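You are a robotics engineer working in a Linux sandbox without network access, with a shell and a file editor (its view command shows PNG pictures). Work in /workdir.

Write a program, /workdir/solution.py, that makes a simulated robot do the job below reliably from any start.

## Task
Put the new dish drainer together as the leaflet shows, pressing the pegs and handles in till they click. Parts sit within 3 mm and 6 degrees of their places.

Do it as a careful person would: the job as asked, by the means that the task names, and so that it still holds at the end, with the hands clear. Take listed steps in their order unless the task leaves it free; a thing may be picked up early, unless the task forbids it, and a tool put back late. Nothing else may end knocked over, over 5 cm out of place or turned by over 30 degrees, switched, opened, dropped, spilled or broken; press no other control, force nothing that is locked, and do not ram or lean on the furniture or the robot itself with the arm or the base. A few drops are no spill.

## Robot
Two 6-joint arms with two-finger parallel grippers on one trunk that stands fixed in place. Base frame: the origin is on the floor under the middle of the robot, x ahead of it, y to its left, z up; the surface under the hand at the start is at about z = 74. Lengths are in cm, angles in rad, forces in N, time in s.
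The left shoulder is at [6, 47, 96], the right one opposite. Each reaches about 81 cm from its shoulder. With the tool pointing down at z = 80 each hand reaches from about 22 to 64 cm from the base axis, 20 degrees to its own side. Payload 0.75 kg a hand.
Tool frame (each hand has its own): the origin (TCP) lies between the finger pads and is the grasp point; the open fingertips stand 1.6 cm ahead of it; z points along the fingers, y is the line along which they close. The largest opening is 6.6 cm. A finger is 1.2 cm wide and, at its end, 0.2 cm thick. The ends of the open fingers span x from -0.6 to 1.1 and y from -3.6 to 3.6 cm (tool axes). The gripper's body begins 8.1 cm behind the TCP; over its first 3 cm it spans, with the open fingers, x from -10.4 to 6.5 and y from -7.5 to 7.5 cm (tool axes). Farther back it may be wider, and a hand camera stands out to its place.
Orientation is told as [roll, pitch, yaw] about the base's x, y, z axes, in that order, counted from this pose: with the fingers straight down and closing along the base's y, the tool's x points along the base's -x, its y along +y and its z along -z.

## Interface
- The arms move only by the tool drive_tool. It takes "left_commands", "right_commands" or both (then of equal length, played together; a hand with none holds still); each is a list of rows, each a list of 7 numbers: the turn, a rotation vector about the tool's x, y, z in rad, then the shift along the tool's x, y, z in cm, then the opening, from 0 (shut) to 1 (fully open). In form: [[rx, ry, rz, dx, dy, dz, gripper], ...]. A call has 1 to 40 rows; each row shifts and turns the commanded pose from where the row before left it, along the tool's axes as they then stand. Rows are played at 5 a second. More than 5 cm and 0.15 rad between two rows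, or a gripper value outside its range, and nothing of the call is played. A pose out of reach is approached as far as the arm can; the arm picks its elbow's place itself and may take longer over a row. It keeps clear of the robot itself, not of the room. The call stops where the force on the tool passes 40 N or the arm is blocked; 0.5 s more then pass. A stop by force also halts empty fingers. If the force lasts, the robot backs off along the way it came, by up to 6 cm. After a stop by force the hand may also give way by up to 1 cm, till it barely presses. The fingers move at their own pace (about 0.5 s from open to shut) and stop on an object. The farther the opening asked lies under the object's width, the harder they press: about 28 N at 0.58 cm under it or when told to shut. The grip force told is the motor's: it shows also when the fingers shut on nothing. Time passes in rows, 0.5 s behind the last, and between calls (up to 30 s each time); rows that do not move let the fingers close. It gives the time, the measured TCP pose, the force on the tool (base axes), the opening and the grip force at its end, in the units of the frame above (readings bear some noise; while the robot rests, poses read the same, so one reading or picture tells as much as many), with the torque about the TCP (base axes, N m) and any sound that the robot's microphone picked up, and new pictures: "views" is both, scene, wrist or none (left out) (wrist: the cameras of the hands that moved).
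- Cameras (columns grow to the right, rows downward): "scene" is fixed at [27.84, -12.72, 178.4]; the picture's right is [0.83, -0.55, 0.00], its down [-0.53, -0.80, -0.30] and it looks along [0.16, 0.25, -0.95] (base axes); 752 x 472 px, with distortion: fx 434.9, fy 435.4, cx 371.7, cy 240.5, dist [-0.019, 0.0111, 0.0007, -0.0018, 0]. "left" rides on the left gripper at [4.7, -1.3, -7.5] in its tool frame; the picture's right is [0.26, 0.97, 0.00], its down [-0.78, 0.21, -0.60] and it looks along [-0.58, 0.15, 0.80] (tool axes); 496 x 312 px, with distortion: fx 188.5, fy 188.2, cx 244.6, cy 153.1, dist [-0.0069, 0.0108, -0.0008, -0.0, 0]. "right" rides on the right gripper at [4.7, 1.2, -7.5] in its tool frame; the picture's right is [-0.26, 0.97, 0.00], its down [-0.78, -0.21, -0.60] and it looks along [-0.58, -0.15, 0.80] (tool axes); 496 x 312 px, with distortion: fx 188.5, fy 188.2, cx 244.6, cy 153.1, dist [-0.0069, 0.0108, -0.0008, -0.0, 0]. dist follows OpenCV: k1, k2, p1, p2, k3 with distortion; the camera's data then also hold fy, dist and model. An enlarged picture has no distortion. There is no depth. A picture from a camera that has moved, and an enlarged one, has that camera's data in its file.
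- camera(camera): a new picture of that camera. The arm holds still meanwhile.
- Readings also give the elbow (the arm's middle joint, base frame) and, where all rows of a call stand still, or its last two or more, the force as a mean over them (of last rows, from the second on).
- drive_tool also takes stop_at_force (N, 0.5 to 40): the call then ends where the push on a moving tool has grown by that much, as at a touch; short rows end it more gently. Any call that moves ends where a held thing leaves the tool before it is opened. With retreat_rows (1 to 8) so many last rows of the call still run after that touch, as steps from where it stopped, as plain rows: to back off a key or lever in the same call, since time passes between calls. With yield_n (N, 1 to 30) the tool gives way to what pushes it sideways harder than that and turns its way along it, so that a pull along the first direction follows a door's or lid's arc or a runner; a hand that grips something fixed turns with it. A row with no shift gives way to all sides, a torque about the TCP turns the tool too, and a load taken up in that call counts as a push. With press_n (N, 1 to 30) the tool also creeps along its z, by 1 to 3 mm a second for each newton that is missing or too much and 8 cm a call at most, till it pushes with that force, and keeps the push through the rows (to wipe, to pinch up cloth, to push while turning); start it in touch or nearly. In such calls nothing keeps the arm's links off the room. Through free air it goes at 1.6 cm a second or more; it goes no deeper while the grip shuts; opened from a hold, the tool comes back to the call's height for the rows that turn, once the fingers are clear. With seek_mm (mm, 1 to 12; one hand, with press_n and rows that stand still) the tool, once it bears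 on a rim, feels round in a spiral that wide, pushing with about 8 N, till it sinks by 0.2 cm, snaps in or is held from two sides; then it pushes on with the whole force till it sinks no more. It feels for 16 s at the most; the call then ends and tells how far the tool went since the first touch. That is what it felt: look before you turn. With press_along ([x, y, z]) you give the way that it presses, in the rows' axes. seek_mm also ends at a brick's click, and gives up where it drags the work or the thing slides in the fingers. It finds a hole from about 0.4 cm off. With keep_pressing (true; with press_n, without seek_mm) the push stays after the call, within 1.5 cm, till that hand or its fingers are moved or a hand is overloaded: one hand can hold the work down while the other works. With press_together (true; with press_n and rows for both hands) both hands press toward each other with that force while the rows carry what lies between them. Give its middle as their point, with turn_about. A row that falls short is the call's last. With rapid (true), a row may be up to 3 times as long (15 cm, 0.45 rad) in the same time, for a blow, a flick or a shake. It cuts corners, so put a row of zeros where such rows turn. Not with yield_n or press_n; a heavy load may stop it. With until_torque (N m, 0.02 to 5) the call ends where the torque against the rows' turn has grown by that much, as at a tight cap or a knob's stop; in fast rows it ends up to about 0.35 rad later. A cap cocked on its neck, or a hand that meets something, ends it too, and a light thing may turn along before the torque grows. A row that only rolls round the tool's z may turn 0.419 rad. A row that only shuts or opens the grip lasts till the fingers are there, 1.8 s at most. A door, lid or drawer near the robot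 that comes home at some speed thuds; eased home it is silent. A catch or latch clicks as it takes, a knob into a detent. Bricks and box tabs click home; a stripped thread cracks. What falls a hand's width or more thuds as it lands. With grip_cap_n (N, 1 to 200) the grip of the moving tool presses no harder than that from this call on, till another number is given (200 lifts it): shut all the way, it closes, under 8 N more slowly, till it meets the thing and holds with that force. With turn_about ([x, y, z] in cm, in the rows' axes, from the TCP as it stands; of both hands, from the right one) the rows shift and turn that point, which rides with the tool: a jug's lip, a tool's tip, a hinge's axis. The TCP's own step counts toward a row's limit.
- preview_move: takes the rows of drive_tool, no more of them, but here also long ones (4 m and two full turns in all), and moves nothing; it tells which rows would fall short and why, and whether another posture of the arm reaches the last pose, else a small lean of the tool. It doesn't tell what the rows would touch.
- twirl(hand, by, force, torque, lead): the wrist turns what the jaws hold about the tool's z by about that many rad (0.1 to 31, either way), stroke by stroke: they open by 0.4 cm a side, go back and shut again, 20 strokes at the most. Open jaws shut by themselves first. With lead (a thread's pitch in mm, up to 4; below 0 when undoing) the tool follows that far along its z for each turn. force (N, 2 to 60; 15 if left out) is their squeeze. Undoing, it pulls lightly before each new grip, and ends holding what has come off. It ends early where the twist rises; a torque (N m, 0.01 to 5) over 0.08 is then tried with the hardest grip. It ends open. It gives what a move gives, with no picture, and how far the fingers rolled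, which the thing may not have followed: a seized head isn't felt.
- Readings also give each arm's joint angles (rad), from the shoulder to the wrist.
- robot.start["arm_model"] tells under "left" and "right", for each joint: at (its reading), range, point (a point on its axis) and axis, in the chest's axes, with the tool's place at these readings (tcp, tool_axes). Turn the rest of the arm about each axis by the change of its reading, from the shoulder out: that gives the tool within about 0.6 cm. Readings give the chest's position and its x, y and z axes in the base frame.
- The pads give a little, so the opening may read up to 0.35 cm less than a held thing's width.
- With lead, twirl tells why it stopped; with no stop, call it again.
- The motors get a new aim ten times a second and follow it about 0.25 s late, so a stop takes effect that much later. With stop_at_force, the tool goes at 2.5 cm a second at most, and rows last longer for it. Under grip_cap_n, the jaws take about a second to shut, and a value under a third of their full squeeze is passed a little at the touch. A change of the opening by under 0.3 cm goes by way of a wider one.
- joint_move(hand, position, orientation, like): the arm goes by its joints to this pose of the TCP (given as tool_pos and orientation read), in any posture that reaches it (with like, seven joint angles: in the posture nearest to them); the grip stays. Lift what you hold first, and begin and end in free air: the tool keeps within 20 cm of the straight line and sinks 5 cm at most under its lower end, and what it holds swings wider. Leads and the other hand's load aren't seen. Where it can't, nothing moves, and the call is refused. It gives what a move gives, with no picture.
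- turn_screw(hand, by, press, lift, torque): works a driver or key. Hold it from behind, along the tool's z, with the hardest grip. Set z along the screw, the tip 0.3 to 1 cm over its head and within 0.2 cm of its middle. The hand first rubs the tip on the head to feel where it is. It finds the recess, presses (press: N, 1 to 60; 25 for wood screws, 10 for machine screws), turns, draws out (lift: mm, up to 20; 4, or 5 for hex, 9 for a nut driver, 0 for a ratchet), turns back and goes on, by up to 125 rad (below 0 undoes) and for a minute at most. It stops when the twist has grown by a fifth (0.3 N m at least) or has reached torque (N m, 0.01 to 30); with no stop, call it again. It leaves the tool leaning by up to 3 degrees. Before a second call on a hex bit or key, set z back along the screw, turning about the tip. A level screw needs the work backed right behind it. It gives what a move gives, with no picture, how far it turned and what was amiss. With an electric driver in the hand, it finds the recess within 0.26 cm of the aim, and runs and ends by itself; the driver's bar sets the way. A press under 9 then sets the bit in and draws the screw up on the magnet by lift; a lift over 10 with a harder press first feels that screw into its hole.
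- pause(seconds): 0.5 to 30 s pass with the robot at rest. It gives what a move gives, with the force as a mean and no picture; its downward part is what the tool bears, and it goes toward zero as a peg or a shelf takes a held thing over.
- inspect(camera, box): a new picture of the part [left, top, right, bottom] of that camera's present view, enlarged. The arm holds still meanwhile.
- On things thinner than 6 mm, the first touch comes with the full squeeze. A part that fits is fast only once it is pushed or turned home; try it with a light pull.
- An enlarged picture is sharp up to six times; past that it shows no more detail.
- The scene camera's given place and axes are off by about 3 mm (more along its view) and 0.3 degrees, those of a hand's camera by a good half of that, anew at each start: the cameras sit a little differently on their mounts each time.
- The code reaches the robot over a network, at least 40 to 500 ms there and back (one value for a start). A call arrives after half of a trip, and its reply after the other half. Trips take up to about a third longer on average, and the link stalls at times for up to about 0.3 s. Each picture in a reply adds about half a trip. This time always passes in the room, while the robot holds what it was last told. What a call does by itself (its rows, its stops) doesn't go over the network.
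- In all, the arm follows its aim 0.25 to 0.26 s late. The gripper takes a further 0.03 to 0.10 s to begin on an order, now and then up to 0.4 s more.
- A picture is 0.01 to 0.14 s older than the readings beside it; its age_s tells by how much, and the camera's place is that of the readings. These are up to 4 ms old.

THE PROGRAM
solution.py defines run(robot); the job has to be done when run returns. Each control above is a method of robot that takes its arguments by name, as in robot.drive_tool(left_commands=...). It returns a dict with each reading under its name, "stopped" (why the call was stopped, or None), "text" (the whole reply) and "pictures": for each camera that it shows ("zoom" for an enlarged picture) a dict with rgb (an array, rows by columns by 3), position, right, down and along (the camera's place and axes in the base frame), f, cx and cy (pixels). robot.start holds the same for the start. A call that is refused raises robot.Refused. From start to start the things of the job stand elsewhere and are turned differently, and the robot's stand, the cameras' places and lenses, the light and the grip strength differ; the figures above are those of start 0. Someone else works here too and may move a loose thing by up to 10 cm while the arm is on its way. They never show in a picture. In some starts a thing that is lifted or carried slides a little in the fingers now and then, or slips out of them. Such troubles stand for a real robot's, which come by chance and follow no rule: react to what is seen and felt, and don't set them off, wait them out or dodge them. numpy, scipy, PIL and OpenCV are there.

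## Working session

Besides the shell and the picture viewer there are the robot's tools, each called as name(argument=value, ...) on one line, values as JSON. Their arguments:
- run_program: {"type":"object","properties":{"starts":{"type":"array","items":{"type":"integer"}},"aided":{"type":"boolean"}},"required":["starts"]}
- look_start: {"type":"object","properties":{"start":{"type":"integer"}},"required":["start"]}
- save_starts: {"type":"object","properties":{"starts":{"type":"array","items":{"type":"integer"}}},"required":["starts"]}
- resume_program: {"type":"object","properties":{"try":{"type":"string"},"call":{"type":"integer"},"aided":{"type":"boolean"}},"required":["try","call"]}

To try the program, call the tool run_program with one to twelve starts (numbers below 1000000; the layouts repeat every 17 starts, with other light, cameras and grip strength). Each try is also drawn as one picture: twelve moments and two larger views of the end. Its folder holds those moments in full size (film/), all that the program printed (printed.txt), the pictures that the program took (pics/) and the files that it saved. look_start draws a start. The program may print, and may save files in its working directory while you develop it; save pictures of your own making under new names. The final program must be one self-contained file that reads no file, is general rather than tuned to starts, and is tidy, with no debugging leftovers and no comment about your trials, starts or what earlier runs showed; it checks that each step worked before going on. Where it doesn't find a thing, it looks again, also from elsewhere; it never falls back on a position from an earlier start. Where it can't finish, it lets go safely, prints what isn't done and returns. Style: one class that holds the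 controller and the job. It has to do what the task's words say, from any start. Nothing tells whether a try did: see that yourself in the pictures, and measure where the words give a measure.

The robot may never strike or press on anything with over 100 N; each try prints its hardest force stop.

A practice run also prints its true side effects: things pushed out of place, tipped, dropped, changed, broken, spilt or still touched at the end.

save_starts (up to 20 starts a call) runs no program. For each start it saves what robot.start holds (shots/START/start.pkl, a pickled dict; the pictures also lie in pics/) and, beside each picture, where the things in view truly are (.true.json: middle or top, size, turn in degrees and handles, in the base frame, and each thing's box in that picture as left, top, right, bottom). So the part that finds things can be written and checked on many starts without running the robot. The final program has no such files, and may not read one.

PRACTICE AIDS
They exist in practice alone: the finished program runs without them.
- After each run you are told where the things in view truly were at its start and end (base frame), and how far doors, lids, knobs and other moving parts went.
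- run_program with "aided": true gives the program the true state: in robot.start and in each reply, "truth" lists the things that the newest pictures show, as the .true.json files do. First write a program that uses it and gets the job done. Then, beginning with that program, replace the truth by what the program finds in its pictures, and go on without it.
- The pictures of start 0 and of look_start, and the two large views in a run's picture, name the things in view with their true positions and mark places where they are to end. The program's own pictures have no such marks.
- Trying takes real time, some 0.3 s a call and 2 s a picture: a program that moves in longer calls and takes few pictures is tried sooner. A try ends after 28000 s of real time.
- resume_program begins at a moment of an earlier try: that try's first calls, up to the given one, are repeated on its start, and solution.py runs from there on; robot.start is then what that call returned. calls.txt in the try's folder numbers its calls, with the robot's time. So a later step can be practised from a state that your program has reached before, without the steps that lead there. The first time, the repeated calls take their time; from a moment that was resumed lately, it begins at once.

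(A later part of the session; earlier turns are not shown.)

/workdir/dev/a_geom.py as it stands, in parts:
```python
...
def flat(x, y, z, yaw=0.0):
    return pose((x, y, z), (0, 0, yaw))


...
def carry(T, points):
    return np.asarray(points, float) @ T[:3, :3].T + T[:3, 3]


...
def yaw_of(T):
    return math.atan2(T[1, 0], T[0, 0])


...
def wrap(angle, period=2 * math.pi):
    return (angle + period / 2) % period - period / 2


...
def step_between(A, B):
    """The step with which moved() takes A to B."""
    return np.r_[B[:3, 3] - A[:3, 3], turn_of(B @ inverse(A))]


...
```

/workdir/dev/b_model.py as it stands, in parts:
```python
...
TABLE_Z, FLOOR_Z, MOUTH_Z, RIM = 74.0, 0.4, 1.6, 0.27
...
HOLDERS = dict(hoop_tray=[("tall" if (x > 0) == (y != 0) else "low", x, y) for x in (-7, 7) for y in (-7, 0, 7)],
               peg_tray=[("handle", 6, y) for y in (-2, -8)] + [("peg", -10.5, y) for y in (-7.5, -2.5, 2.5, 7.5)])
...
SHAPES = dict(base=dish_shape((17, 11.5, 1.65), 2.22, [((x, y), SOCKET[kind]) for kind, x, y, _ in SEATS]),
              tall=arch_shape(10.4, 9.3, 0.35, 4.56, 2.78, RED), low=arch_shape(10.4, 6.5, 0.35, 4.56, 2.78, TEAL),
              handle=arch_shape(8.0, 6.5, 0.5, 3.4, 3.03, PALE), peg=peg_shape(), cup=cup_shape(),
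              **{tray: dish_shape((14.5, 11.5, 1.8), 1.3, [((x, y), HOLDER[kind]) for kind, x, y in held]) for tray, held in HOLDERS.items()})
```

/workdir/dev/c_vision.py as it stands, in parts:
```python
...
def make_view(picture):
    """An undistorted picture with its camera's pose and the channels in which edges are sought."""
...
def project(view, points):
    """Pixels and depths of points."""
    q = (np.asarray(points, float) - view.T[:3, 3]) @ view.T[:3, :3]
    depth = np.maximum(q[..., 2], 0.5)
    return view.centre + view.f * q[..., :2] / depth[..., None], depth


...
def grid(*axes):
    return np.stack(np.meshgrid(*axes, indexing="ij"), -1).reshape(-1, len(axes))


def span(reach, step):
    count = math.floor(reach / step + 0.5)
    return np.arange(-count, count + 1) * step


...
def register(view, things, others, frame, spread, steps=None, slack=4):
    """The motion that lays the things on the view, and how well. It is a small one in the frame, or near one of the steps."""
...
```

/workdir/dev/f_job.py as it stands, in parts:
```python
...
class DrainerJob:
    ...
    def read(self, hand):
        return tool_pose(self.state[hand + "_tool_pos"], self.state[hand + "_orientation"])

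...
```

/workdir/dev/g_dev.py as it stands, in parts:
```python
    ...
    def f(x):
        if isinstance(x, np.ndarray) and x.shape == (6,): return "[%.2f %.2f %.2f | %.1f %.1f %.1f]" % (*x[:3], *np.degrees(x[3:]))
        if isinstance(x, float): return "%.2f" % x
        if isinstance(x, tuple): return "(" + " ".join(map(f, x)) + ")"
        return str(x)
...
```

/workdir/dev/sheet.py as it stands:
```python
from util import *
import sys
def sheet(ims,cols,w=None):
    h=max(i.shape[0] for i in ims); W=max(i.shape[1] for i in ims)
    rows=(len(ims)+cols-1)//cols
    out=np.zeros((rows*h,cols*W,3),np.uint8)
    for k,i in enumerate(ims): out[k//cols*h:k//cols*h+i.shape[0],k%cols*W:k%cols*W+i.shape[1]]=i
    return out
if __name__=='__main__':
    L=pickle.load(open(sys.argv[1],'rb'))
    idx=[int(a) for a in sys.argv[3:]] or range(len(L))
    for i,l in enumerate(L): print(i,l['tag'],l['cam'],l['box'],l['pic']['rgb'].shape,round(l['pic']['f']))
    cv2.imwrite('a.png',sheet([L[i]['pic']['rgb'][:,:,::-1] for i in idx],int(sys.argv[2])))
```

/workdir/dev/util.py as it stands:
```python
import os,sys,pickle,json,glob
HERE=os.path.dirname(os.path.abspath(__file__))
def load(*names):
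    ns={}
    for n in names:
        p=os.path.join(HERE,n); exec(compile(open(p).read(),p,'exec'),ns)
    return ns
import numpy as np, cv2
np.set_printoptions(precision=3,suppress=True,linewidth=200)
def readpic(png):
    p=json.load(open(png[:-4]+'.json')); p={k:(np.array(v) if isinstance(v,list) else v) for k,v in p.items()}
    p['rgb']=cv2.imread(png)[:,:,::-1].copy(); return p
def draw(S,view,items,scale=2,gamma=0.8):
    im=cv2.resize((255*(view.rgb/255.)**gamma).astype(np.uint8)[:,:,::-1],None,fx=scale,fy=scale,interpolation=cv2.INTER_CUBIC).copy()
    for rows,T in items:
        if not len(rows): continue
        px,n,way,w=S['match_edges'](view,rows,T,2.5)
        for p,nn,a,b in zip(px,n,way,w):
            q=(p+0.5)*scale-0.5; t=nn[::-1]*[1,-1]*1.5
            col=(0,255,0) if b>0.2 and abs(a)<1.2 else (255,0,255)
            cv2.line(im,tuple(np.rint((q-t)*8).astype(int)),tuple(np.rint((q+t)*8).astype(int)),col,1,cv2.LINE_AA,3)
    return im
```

View /workdir/a.png

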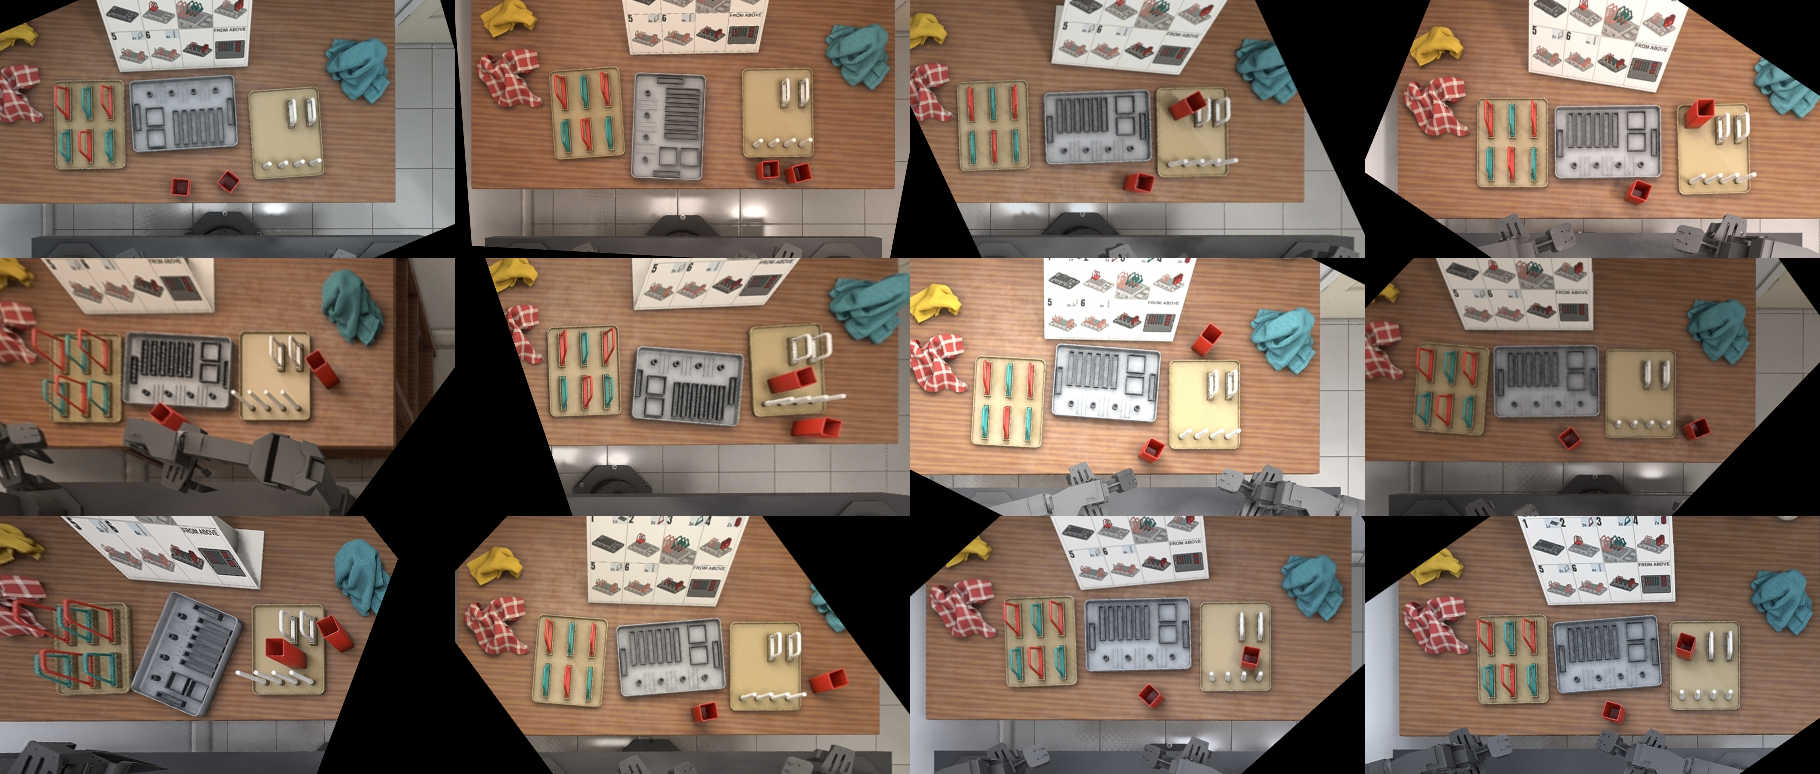

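```bash
cd /workdir; python - <<'E'
import pickle,numpy as np
np.set_printoptions(precision=2,suppress=True,linewidth=200)
for k in range(17):
    s=pickle.load(open(f'shots/{k}/start.pkl','rb')); p=s['pictures']['scene']
    print(k,np.array(p['position']),round(p['f']),np.array(s['left_tool_pos']),np.array(s['right_tool_pos']),s['chest position'] if 'chest position' in s else '')
for h in ('left','right'):
    m=s['arm_model'][h]
    print(h,[(j['range']) for j in m['joints']] if isinstance(m,dict) and 'joints' in m else m)
print(s.keys())
E
```

```text
0 [ 27.84 -12.72 178.4 ] 435 [ 36.32  30.69 103.61] [35.   -3.57 98.75] [-0.01, 0.03, 95.99]
1 [ 10.91 -53.28 153.89] 465 [ 32.51  13.89 101.66] [ 36.5  -20.18  97.48] [0.0, -0.01, 96.0]
2 [ 32.03  46.22 176.64] 467 [ 38.95  36.06 105.1 ] [ 28.24  -5.76 105.96] [0.0, -0.02, 96.0]
3 [ 22.68  19.33 177.35] 462 [ 34.17   8.6  101.  ] [ 36.43 -25.33 106.28] [-0.0, 0.0, 96.0]
4 [ 23.13 -37.61 190.94] 543 [ 43.93  38.18 105.99] [ 37.36 -65.16 102.05] [-0.01, -0.0, 96.01]
5 [ 18.04 -23.67 212.29] 625 [33.78 10.04 98.87] [ 31.68 -15.64 102.18] [-0.01, -0.01, 96.0]
6 [-17.43  75.93 184.32] 625 [ 38.22  24.01 101.28] [ 28.17  -5.99 105.11] [0.01, 0.0, 96.01]
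7 [ 12.05  15.15 216.8 ] 625 [34.26 28.51 98.68] [ 28.74  -1.81 103.86] [-0.01, -0.01, 95.98]
8 [ 20.96  -8.55 182.87] 499 [ 38.1   27.65 103.51] [ 27.64  -8.2  104.44] [0.01, -0.01, 96.0]
9 [ 22.24   4.88 185.58] 555 [ 30.33  18.2  107.99] [ 33.22 -11.52 101.05] [0.0, -0.0, 96.01]
10 [ 32.7  -20.48 179.37] 426 [37.85 17.52 99.52] [ 37.29 -18.69 102.37] [-0.03, -0.0, 95.98]
11 [ 16.69  20.49 175.91] 530 [33.98  9.13 98.9 ] [ 35.19 -22.52 106.88] [-0.0, 0.01, 96.0]
12 [ 22.3   -9.08 182.85] 480 [38.74 15.29 95.08] [ 33.71 -10.24 102.7 ] [-0.01, 0.0, 96.01]
13 [ 13.66  19.14 175.15] 496 [33.56 10.83 98.52] [ 40.29 -30.1  104.8 ] [-0.01, 0.01, 96.01]
14 [  8.78 -10.47 211.2 ] 625 [ 27.09  10.02 106.26] [ 33.36 -11.37 103.68] [-0.01, 0.0, 96.01]
15 [  8.79 -16.32 217.52] 625 [ 33.55  10.83 101.79] [ 32.51 -13.68  99.64] [-0.01, -0.01, 96.02]
16 [ 15.41   9.65 193.58] 597 [ 31.1   16.77 104.68] [ 36.41 -66.34  94.15] [-0.01, -0.01, 95.99]
left {'at': [0.87685, 0.12252, 0.0, 1.46189, 0.00244, 1.57254, 0.87424], 'range': [[-3.05433, 3.05433], [-1.81514, 1.22173], [0.0, 0.0], [0.03491, 3.10669], [-3.05433, 3.05433], [-1.8326, 2.19911], [-3.05433, 3.05433]], 'point': [[6.0, 47.0, -4.81], [6.0, 47.0, 0.0], [6.0, 47.0, 0.0], [12.13, 39.64, 29.05], [24.92, 24.26, 28.77], [31.31, 16.58, 28.64], [31.19, 16.68, 18.16]], 'axis': [[0.0, 0.0, -1.0], [0.7687, 0.6396, 0.0], [0.0, 0.0, 0.0], [0.7687, 0.6396, 0.0], [-0.6395, 0.7686, 0.0137], [0.7687, 0.6396, -0.0024], [0.0117, -0.0103, 0.9999]], 'slides': [False, False, False, False, False, False, False], 'tcp': [31.09, 16.78, 8.66], 'tool_axes': [[-0.9999, 0.0017, 0.0109], [0.0018, 0.9999, 0.0102], [-0.0109, 0.0103, -0.9999]]}
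right {'at': [-0.56636, 0.09564, 0.0, 1.85703, 0.00035, 1.21964, -0.56444], 'range': [[-3.05433, 3.05433], [-1.81514, 1.22173], [0.0, 0.0], [0.03491, 3.10669], [-3.05433, 3.05433], [-1.8326, 2.19911], [-3.05433, 3.05433]], 'point': [[6.0, -47.0, -4.8], [6.0, -47.0, 0.0], [6.0, -47.0, 0.0], [13.42, -51.72, 29.29], [29.08, -61.68, 21.84], [36.91, -66.66, 18.11], [36.64, -66.48, 7.64]], 'axis': [[0.0, 0.0, 1.0], [0.5366, 0.8438, 0.0], [0.0, 0.0, 0.0], [0.5366, 0.8438, 0.0], [0.7831, -0.4979, -0.3727], [0.5367, 0.8438, 0.0003], [-0.0258, 0.0168, -0.9995]], 'slides': [False, False, False, False, False, False, False], 'tcp': [36.4, -66.32, -1.85], 'tool_axes': [[-0.9997, 0.0026, 0.025], [0.003, 0.9999, 0.0167], [-0.025, 0.0168, -0.9995]]}
dict_keys(['stopped', 'text', 'time', 'left_tool_pos', 'left_orientation', 'left_force', 'left_wrist_torque', 'left_opening', 'left_grip_force', 'left_joint angles', 'left_elbow', 'right_tool_pos', 'right_orientation', 'right_force', 'right_wrist_torque', 'right_opening', 'right_grip_force', 'right_joint angles', 'right_elbow', 'chest position', 'chest axes', 'pictures', 'arm_model'])
```

View /workdir/runs/015_start21/film.png

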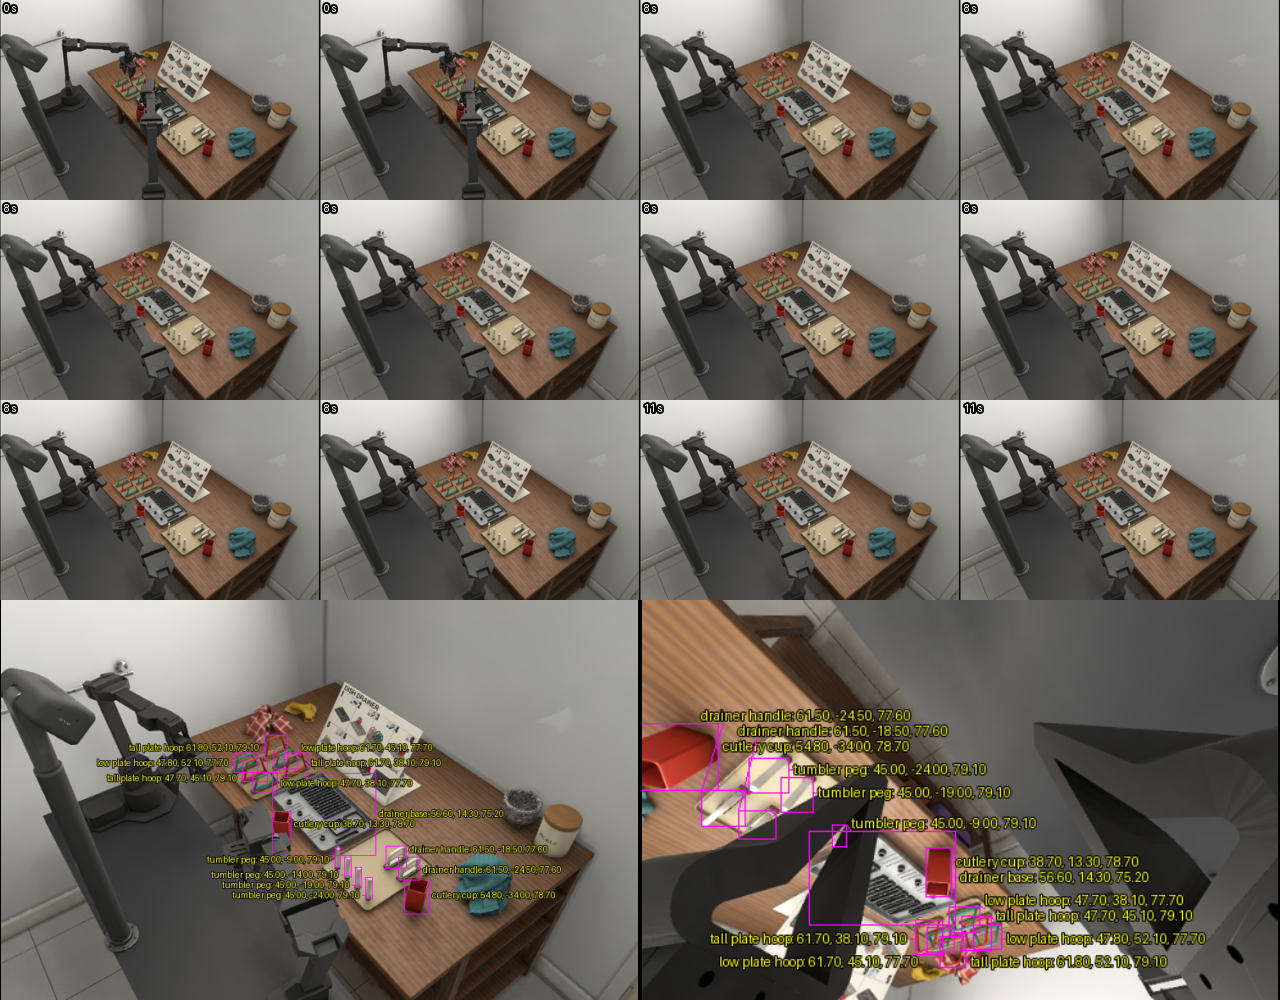

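```bash
cd /workdir; cat > dev/e_survey.py <<'E'
# ---------------------------------------------------------------- the table from above

CELL = 0.5
MAP_X, MAP_Y = np.arange(12, 88, CELL), np.arange(-66, 70, CELL)
PLANAR = [1.5, 1.5, 0.02, 0.001, 0.001, 0.1]


def from_above(view, image, height):
    """An image of the view, laid out on the map's cells at this height over the table."""
    pixels = project(view, grid(MAP_X, MAP_Y, [TABLE_Z + height]))[0].reshape(len(MAP_X), -1, 2)
    return cv2.remap(image.astype(np.float32), pixels.astype(np.float32), None, cv2.INTER_LINEAR)


def colours(view):
    """Masks of the view's wood, greys, tray colour, red and teal. The wood's own colour sets the white balance."""
    r, g, b = cv2.split(np.log(cv2.GaussianBlur(view.rgb, (0, 0), 0.7) + 8))
    warm, yellow = r - g, g - b
    brown = (warm > 0.2) & (warm < 0.6) & (yellow > 0.1)
    warm, yellow = warm - np.median(warm[brown]) + 0.35, yellow - np.median(yellow[brown]) + 0.25
    red, teal = warm > 0.7, warm < -0.3
    return SimpleNamespace(wood=(warm > 0.24) & ~red & (yellow > 0.1), grey=(np.abs(warm) < 0.14) & (np.abs(yellow) < 0.13),
                           tray=(warm < 0.23) & ~teal & (yellow > 0.17), red=red, teal=teal, light=np.exp(g))


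def table_edge(view, masks):
    """How far ahead the table begins."""
    middle = np.abs(MAP_Y) < 55
    wood = from_above(view, masks.wood * masks.light, 0)[:, middle].mean(1)
    rise = wood[3:] - wood[:-3]
    return float(MAP_X[np.argmax(rise[: len(rise) * 2 // 5])] + 1.5 * CELL)


def peaks(scores, count, apart):
    """The best few cells (x, y, layer) of scores (layer, x, y) that lie apart from each other."""
    layers, best, found = scores.argmax(0), scores.max(0), []
    for _ in range(count):
        i, j = np.unravel_index(np.argmax(best), best.shape)
        found.append((MAP_X[i], MAP_Y[j], layers[i, j]))
        best[np.hypot(MAP_X[:, None] - MAP_X[i], MAP_Y - MAP_Y[j]) < apart] = -9
    return found


def dish_guesses(view, masks, kind):
    """Poses at which a patch of the dish's colour and size lies, either way round."""
    own = masks.grey if kind == "base" else masks.tray
    patch = from_above(view, own + 0.5 * (masks.red | masks.teal), 1.0)
    half = SHAPES[kind].edges[:, :2].max(0)
    cells, yaws, scores = grid(span(23, CELL), span(23, CELL), [0]), np.radians(np.arange(0, 180, 4)), []
    for yaw in yaws:
        out = (np.abs(carry(flat(0, 0, 0, -yaw), cells)[:, :2]) - half).max(1).reshape(int(math.sqrt(len(cells))), -1)
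        inside, border, around = out < 0, (out < 0) & (out > -2), (out > 0) & (out < 2)
        kernel = 0.5 * inside / inside.sum() + 0.5 * border / border.sum() - 0.7 * around / around.sum()
        scores.append(cv2.filter2D(patch, -1, kernel.astype(np.float32)))
    return [flat(x, y, TABLE_Z, yaws[k] + flip) for x, y, k in peaks(np.array(scores), 3, 12) for flip in (0, math.pi)]


def cup_guesses(view, masks):
    """Places at which something red of a cup's size stands."""
    layers = [cv2.blur(from_above(view, masks.red, height), (9, 9)) for height in (1.0, 3.5, 6.0, 8.8)]
    beyond = np.minimum(*[cv2.blur(from_above(view, masks.red, height), (9, 9)) for height in (-5.0, 14.5)])
    scores = 0.5 * np.mean(layers, axis=0) + 0.5 * np.min(layers, axis=0) - 0.1 * beyond
    return [(x, y) for x, y, _ in peaks(scores[None], 6, 5.5) if scores[MAP_X == x, MAP_Y == y] > 0.45]


def fit_flat(view, host, contents, T, others=(), shift=1.5, turn=0.07, slack=2):
    """Lays a thing that stands on the table, with what it holds, on a view of the scene camera."""
    things = [(host, T, -1)] + [(kind, T @ at, 1.15) for kind, at in contents]
    steps = grid(span(shift, 0.3), span(shift, 0.3), [0], [0], [0], span(turn, 0.025 if contents or host != "cup" else 0.1))
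    E, score = register(view, things, others, T, PLANAR, steps, slack)
    T = E @ T
    return flat(*T[:3, 3], yaw_of(T)), score
E
cat > dev/s2.py <<'E'
from util import *
from sheet import sheet
import time
S=load('a_geom.py','b_model.py','c_vision.py','e_survey.py'); globals().update(S)
ims=[]
for st in range(17,29):
    D=pickle.load(open(f'runs/015_start{st}/survey.pkl','rb')); v=make_view(D['full']); t0=time.time()
    m=colours(v); print(st,'edge',table_edge(v,m))
    im=np.zeros(v.rgb.shape,np.uint8); im[m.wood]=(0,60,120); im[m.grey]=(200,200,200); im[m.tray]=(0,220,220); im[m.red]=(0,0,255); im[m.teal]=(255,200,0)
    ims.append(cv2.resize(im,None,fx=.62,fy=.62,interpolation=cv2.INTER_AREA))
    for k,kind in enumerate(D['dishes']):
        cont=[(kk,flat(x,y,FLOOR_Z)) for kk,x,y in HOLDERS.get(kind,[])]
        G=dish_guesses(v,m,kind); fits=[fit_flat(v,kind,cont,T) for T in G]
        T,sc=max(fits,key=lambda f:f[1]); Tt=D['dishes'][kind]
        z=make_view(D['zooms'][k][1]); T2,sc2=fit_flat(z,kind,cont,T,slack=3)
        print('  ',kind,np.array([f[1] for f in fits]),step_between(Tt,T)[[0,1,5]],'zoom %.2f'%sc2,step_between(Tt,T2)[[0,1,5]])
    G=cup_guesses(v,m); print('   cups',np.array(G).tolist(),[T[:2,3] for T in D['cups']],'%.1fs'%(time.time()-t0))
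cv2.imwrite('a.png',sheet(ims,4))
E
python dev/s2.py
```

```text
17 edge 28.25
   base [0.549 0.25  0.111 0.092 0.123 0.134] [-0.065 -0.436  0.01 ] zoom 0.65 [ 0.074 -0.461  0.01 ]
   hoop_tray [0.211 0.21  0.737 0.19  0.092 0.093] [-0.125 -0.624  0.   ] zoom 0.76 [-0.137 -0.679  0.   ]
   peg_tray [0.691 0.243 0.301 0.254 0.203 0.107] [ 0.248 -0.46  -0.   ] zoom 0.89 [ 0.186 -0.477 -0.001]
   cups [[33.5, 15.0]] [array([34.6,  0.5]), array([33. , 15.2])] 11.8s
18 edge 32.75
   base [0.283 0.642 0.144 0.111 0.206 0.298] [-0.228 -0.103 -0.007] zoom 0.71 [-0.103 -0.183 -0.005]
   hoop_tray [0.233 0.232 0.714 0.25  0.115 0.123] [-0.149 -0.168  0.002] zoom 0.86 [-0.185 -0.211  0.001]
   peg_tray [0.747 0.273 0.325 0.28  0.175 0.15 ] [-0.146 -0.145 -0.   ] zoom 0.91 [-0.212 -0.164 -0.002]
   cups [[37.5, -36.5], [38.5, -27.5]] [array([ 38.5, -26.5]), array([ 37.5, -36.1])] 10.3s
19 edge 28.25
   base [0.272 0.625 0.1   0.1   0.09  0.082] [ 0.123 -0.104 -0.   ] zoom 0.72 [ 0.21  -0.273 -0.001]
   hoop_tray [0.692 0.221 0.159 0.155 0.055 0.046] [ 0.125 -0.211  0.003] zoom 0.64 [ 0.096 -0.243  0.003]
   peg_tray [0.279 0.341 0.651 0.224 0.22  0.124] [ 0.23  -0.184  0.001] zoom 0.81 [ 0.158 -0.142  0.001]
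   cups [[58.5, -13.0], [34.5, 2.0]] [array([ 58.1, -12.7]), array([34.1,  2.3])] 9.3s
20 edge 23.25
   base [0.227 0.54  0.095 0.11  0.111 0.117] [ 0.242 -0.648 -0.004] zoom 0.55 [ 0.318 -0.779 -0.005]
   hoop_tray [0.677 0.207 0.119 0.125 0.051 0.054] [ 0.167 -0.576 -0.003] zoom 0.72 [ 0.124 -0.613 -0.004]
   peg_tray [0.301 0.256 0.658 0.186 0.178 0.104] [ 0.238 -0.99   0.006] zoom 0.69 [ 0.158 -0.963  0.005]
   cups [[55.5, -33.0], [30.5, -14.0]] [array([ 54.6, -31.5]), array([ 30.3, -12.7])] 11.2s
21 edge 32.75
   base [0.265 0.56  0.109 0.098 0.104 0.077] [ 0.108  0.483 -0.002] zoom 0.56 [0.249 0.465 0.001]
   hoop_tray [0.126 0.13  0.587 0.169 0.056 0.053] [ 0.139  0.53  -0.001] zoom 0.84 [ 0.149  0.319 -0.003]
   peg_tray [0.38  0.221 0.239 0.284 0.11  0.095] [0.143 0.358 0.003] zoom 0.58 [ 0.143  0.214 -0.001]
   cups [[54.5, -34.0], [40.0, 15.5]] [array([ 54.8, -34. ]), array([38.7, 13.3])] 9.5s
22 edge 33.75
   base [0.639 0.283 0.065 0.073 0.112 0.097] [ 0.396 -0.452  0.005] zoom 0.51 [ 0.449 -0.486  0.003]
   hoop_tray [0.685 0.213 0.114 0.114 0.114 0.296] [ 0.286 -0.059  0.003] zoom 0.70 [ 0.248 -0.072  0.003]
   peg_tray [0.266 0.271 0.513 0.2   0.164 0.137] [ 0.79  -0.772  0.001] zoom 0.60 [ 0.654 -0.736  0.003]
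   cups [[38.5, -38.5], [53.0, -30.5]] [array([ 52.4, -29.6]), array([ 37.7, -37.4])] 8.8s
23 edge 23.75
   base [0.241 0.552 0.134 0.121 0.062 0.049] [ 0.831 -0.063 -0.003] zoom 0.65 [ 0.899 -0.157 -0.005]
   hoop_tray [0.174 0.172 0.229 0.653 0.074 0.088] [ 0.868 -0.14  -0.002] zoom 0.80 [ 0.782 -0.191 -0.004]
   peg_tray [0.711 0.235 0.248 0.291 0.155 0.113] [ 1.019 -0.147  0.004] zoom 0.92 [ 0.883 -0.138  0.002]
   cups [[65.5, -21.0], [30.5, -3.5]] [array([ 64.6, -20.6]), array([29.6, -3.1])] 10.6s
24 edge 27.75
   base [0.227 0.486 0.128 0.133 0.091 0.099] [-0.367  0.635 -0.008] zoom 0.64 [-0.185  0.658 -0.007]
   hoop_tray [0.208 0.209 0.153 0.717 0.082 0.08 ] [-0.029  0.648 -0.008] zoom 0.82 [-0.015  0.598 -0.009]
   peg_tray [0.679 0.217 0.246 0.27  0.199 0.094] [-0.37   0.766 -0.004] zoom 0.73 [-0.338  0.797 -0.002]
   cups [[38.0, -33.5], [34.5, 7.0]] [array([ 38.3, -33.6]), array([35.,  6.])] 10.0s
25 edge 27.75
   base [0.492 0.222 0.14  0.15  0.052 0.06 ] [-0.034  1.111 -0.003] zoom 0.49 [-0.097  1.152 -0.001]
   hoop_tray [0.155 0.146 0.649 0.14  0.061 0.053] [-0.219  1.42   0.001] zoom 0.67 [-0.15   1.346 -0.003]
   peg_tray [0.681 0.227 0.255 0.264 0.132 0.122] [-0.03   0.584  0.003] zoom 0.71 [-0.015  0.572  0.005]
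   cups [[47.5, -23.0], [53.0, -38.5]] [array([ 47. , -24.5]), array([ 53.1, -39.2])] 10.0s
26 edge 22.75
   base [0.268 0.607 0.132 0.127 0.102 0.082] [-0.425 -0.151  0.012] zoom 0.70 [-0.309 -0.275  0.01 ]
   hoop_tray [0.174 0.182 0.21  0.664 0.083 0.083] [-0.423 -0.428  0.009] zoom 0.59 [-0.537 -0.503  0.007]
   peg_tray [0.679 0.211 0.247 0.279 0.22  0.122] [-0.067 -0.13   0.007] zoom 0.77 [-0.187 -0.133  0.004]
   cups [[40.0, -45.0], [30.0, -6.0]] [array([29.9, -5.2]), array([ 39.7, -44.3])] 11.8s
27 edge 27.75
   base [0.246 0.589 0.13  0.115 0.126 0.117] [-0.142 -0.267 -0.011] zoom 0.61 [ 0.002 -0.213 -0.01 ]
   hoop_tray [0.159 0.17  0.736 0.155 0.063 0.064] [ 0.033 -0.079  0.001] zoom 0.81 [ 0.038 -0.168  0.001]
   peg_tray [0.691 0.197 0.298 0.256 0.119 0.157] [-0.09  -0.345  0.002] zoom 0.71 [-0.143 -0.397  0.003]
   cups [[47.5, -37.0], [35.0, -5.0]] [array([ 46.9, -36.4]), array([34.9, -5.4])] 10.2s
28 edge 22.75
   base [0.256 0.562 0.128 0.118 0.087 0.089] [-0.27  -0.626  0.005] zoom 0.67 [-0.138 -0.57   0.007]
   hoop_tray [0.183 0.184 0.745 0.177 0.091 0.091] [-0.361 -0.687  0.007] zoom 0.77 [-0.387 -0.782  0.007]
   peg_tray [0.707 0.225 0.31  0.279 0.136 0.118] [ 0.067 -0.45   0.004] zoom 0.84 [ 0.018 -0.467  0.006]
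   cups [[50.5, -30.5], [29.5, -7.5]] [array([29.3, -7.4]), array([ 50.1, -30.3])] 12.7s
```

View /workdir/a.png

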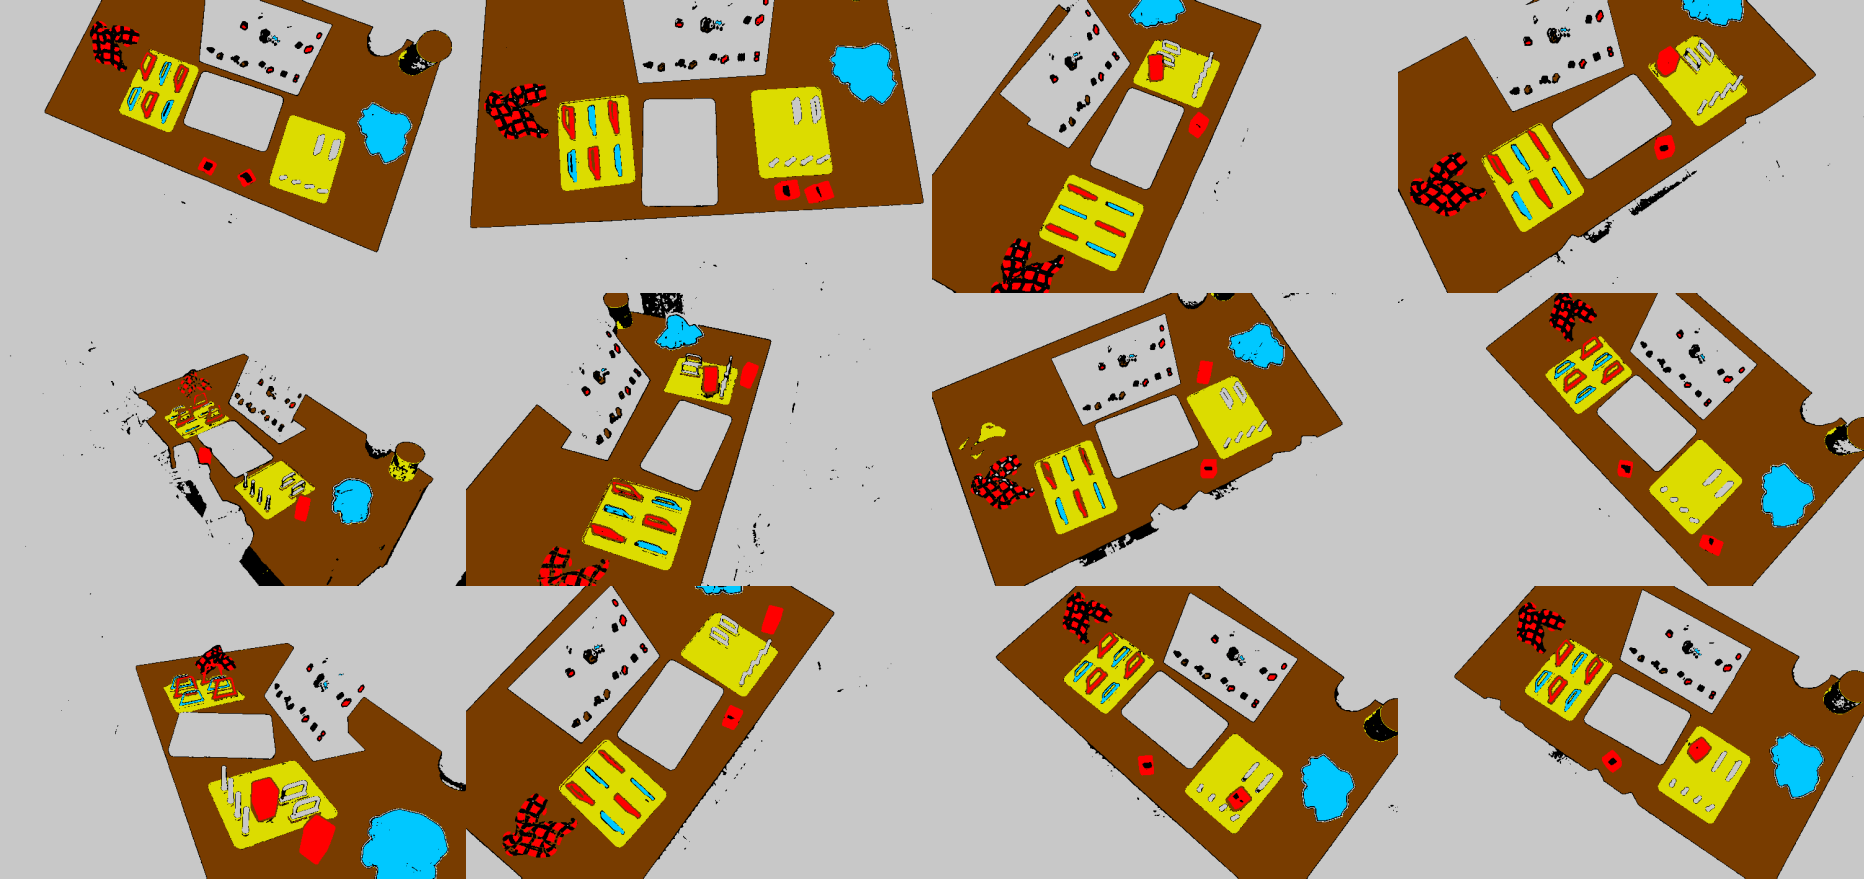

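```bash
cd /workdir; python - <<'E'
import re
s=open('dev/e_survey.py').read()
s=s.replace('''    red, teal = warm > 0.7, warm < -0.3
    return SimpleNamespace(wood=(warm > 0.24) & ~red & (yellow > 0.1), grey=(np.abs(warm) < 0.14) & (np.abs(yellow) < 0.13),
                           tray=(warm < 0.23) & ~teal & (yellow > 0.17), red=red, teal=teal, light=np.exp(g))''','''    light = np.exp(g - np.median(g[brown]))
    red, teal = (warm > 0.7) | ((warm > 0.14) & (yellow < 0.1) & (light < 0.65)), warm < -0.3
    return SimpleNamespace(wood=(warm > 0.24) & ~red & (yellow > 0.1), grey=(np.abs(warm) < 0.14) & (np.abs(yellow) < 0.13),
                           tray=(warm < 0.23) & ~teal & (yellow > 0.17), red=red, teal=teal, light=light)''')
open('dev/e_survey.py','w').write(s)
E
cat > dev/s3.py <<'E'
from util import *
from sheet import sheet
import time
S=load('a_geom.py','b_model.py','c_vision.py','e_survey.py'); globals().update(S)
ims=[]
for st in range(17,29):
    D=pickle.load(open(f'runs/015_start{st}/survey.pkl','rb')); v=make_view(D['full']); t0=time.time()
    m=colours(v); G=cup_guesses(v,m); print(st,np.array(G).tolist())
    others=[(kk,D['dishes'][t]@flat(x,y,FLOOR_Z),1) for t in HOLDERS for kk,x,y in HOLDERS[t]]
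    for g in G:
        k=int(np.argmin([np.hypot(*(T[:2,3]-g)) for T in D['cups']])); Tt=D['cups'][k]
        for name,view in(('full',v),('zoom',make_view(D['zooms'][3+k][1]))):
            fits=[fit_flat(view,'cup',[],flat(*g,Tt[2,3],a),others,1.5,0.2,2 if name=='full' else 4) for a in (0,0.52,1.05)]
            T,sc=max(fits,key=lambda f:f[1]); d=step_between(Tt,T)
            print('   ',name,np.array([f[1] for f in fits]),d[:2],'%.0f'%np.degrees(wrap(d[5],np.pi/2)))
    print(time.time()-t0)
E
python dev/s3.py
```

```text
17 [[33.0, 15.0], [35.0, 0.0]]
    full [0.622 0.123 0.237] [-0.08  -0.793] 1
    zoom [0.864 0.107 0.252] [ 0.094 -0.542] 0
    full [0.179 0.39  0.764] [-0.075 -0.294] 3
    zoom [0.103 0.153 0.836] [ 0.14  -0.485] 0
4.3637988567352295
18 [[37.5, -36.5], [38.5, -27.0]]
    full [0.657 0.645 0.251] [-0.147  0.15 ] -3
    zoom [0.701 0.753 0.205] [-0.25  -0.153] 0
    full [0.738 0.538 0.245] [-0.339  0.128] 1
    zoom [0.842 0.257 0.206] [-0.14  -0.228] -1
3.5053420066833496
19 [[34.5, 2.0], [58.5, -13.0]]
    full [0.645 0.217 0.605] [0.161 0.165] 7
    zoom [0.723 0.209 0.7  ] [ 0.147 -0.158] 1
    full [0.284 0.654 0.263] [-0.026 -0.077] -1
    zoom [0.223 0.744 0.22 ] [ 0.119 -0.141] -1
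3.7957446575164795
20 [[55.5, -33.0], [30.5, -13.5], [55.0, 51.0]]
    full [0.709 0.537 0.454] [ 0.272 -0.8  ] 1
    zoom [0.882 0.88  0.384] [ 0.376 -1.011] 0
    full [0.442 0.163 0.71 ] [ 0.082 -0.436] -3
    zoom [0.908 0.182 0.91 ] [ 0.168 -0.801] -1
    full [0.142 0.242 0.13 ] [25.922 63.058] -42
    zoom [0. 0. 0.] [24.7 63.7] 20
4.845235586166382
21 [[54.5, -34.0], [40.0, 15.5]]
    full [0.248 0.717 0.695] [-0.271  0.105] 2
    zoom [0.192 0.781 0.184] [0.199 0.177] 1
    full [0.159 0.394 0.552] [-0.184  0.019] 11
    zoom [0.188 0.65  0.234] [0.168 0.279] 0
3.582876205444336
22 [[38.5, -38.5], [53.0, -30.5]]
    full [0.618 0.27  0.522] [ 0.674 -0.701] 4
    zoom [0.861 0.262 0.858] [ 0.607 -0.93 ] 1
    full [0.772 0.787 0.234] [ 0.698 -0.67 ] -2
    zoom [0.378 0.864 0.183] [ 0.713 -0.744] 0
4.4161927700042725
23 [[65.5, -21.0], [30.5, -3.5], [56.5, 69.5]]
    full [0.24  0.614 0.679] [ 0.842 -0.118] 1
    zoom [0.198 0.517 0.796] [ 0.917 -0.212] 0
    full [0.295 0.321 0.617] [0.751 0.123] -3
    zoom [0.185 0.182 0.669] [ 0.814 -0.187] 0
    full [0.206 0.247 0.216] [26.063 71.91 ] -37
    zoom [0. 0. 0.] [26.9 72.6] 27
4.860964775085449
24 [[38.0, -33.5], [34.5, 7.0]]
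    full [0.563 0.642 0.212] [-0.282  1.187] -1
    zoom [0.521 0.779 0.098] [-0.356  0.863] -1
    full [0.224 0.734 0.58 ] [-0.534  0.622] 0
    zoom [0.206 0.86  0.21 ] [-0.135  0.663] -0
4.263502836227417
25 [[47.5, -23.0], [53.0, -38.5]]
    full [0.748 0.326 0.361] [0.028 0.653] -3
    zoom [0.745 0.296 0.298] [0.099 0.632] 0
    full [0.767 0.787 0.294] [-0.075  0.384] 2
    zoom [0.89  0.891 0.261] [0.122 0.557] 0
4.225488662719727
26 [[40.0, -45.0], [30.0, -5.5], [54.5, 60.5]]
    full [0.697 0.71  0.217] [-0.206  0.105] -2
    zoom [0.322 0.718 0.191] [-0.185 -0.068] -0
    full [0.517 0.544 0.211] [-0.146 -0.088] 8
    zoom [0.801 0.782 0.189] [-0.209 -0.236] 0
    full [0.161 0.214 0.108] [25.729 65.673] 17
    zoom [0. 0. 0.] [24.6 65.7] -11
6.1479246616363525
27 [[47.5, -37.0], [34.5, -5.5]]
    full [0.605 0.235 0.579] [-0.309 -0.424] 4
    zoom [0.699 0.162 0.702] [-0.056 -0.445] -0
    full [0.202 0.673 0.697] [-0.324 -0.268] 4
    zoom [0.189 0.741 0.746] [-0.078 -0.228] -0
4.164543628692627
28 [[29.5, -8.0], [50.5, -30.5]]
    full [0.644 0.137 0.632] [-0.36  -0.711] 2
    zoom [0.791 0.19  0.793] [-0.074 -0.628] 0
    full [0.58  0.17  0.532] [-0.154 -0.402] 9
    zoom [0.541 0.188 0.616] [-0.056 -0.457] 1
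3.058269500732422
```

```bash
cd /workdir; ls runs/014_start12/pics | head -12; ls runs/014_start12/pics | wc -l; cat runs/014_start12/pics/005*.json | head -40; grep -n "inspect\|camera" runs/014_start12/calls.txt | tr '\n' ';' | cut -c1-1500
```

```text
000_left.json
000_left.png
000_right.json
000_right.png
000_scene.json
000_scene.png
004_scene.json
004_scene.png
006_zoom.json
006_zoom.png
009_zoom.json
009_zoom.png
116
3:3 7.6 s camera;5:5 11.7 s inspect;7:7 15.6 s inspect;12:12 23.9 s inspect;14:14 25.9 s inspect;16:16 30.6 s inspect;21:21 40.5 s inspect;26:26 49.2 s inspect;33:33 60.0 s inspect;38:38 69.6 s inspect;42:42 76.5 s inspect;50:50 90.7 s inspect;52:52 95.3 s inspect;55:55 101.0 s inspect;60:60 109.8 s inspect;67:67 121.0 s inspect;72:72 130.8 s inspect;75:75 135.5 s inspect;83:83 149.8 s inspect;85:85 154.7 s inspect;89:89 162.4 s inspect;93:93 169.1 s inspect;100:100 180.7 s inspect;105:105 191.0 s inspect;110:110 200.3 s inspect;118:118 214.7 s inspect;120:120 219.4 s inspect;124:124 227.3 s inspect;129:129 236.1 s inspect;136:136 247.5 s inspect;142:142 261.6 s inspect;145:145 266.8 s inspect;151:151 277.0 s inspect;153:153 279.1 s inspect;155:155 283.6 s inspect;158:158 289.4 s inspect;161:161 294.0 s inspect;172:172 313.9 s inspect;177:177 324.8 s inspect;181:181 332.4 s inspect;187:187 342.5 s inspect;189:189 344.5 s inspect;191:191 349.3 s inspect;194:194 355.1 s inspect;199:199 364.0 s inspect;210:210 384.1 s inspect;215:215 394.6 s inspect;220:220 403.8 s inspect;226:226 414.1 s inspect;228:228 416.2 s inspect;230:230 419.4 s inspect;235:235 428.9 s inspect;240:240 437.8 s inspect;251:251 457.9 s inspect;256:256 467.9 s inspect;cat: 'runs/014_start12/pics/005*.json': No such file or directory
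```

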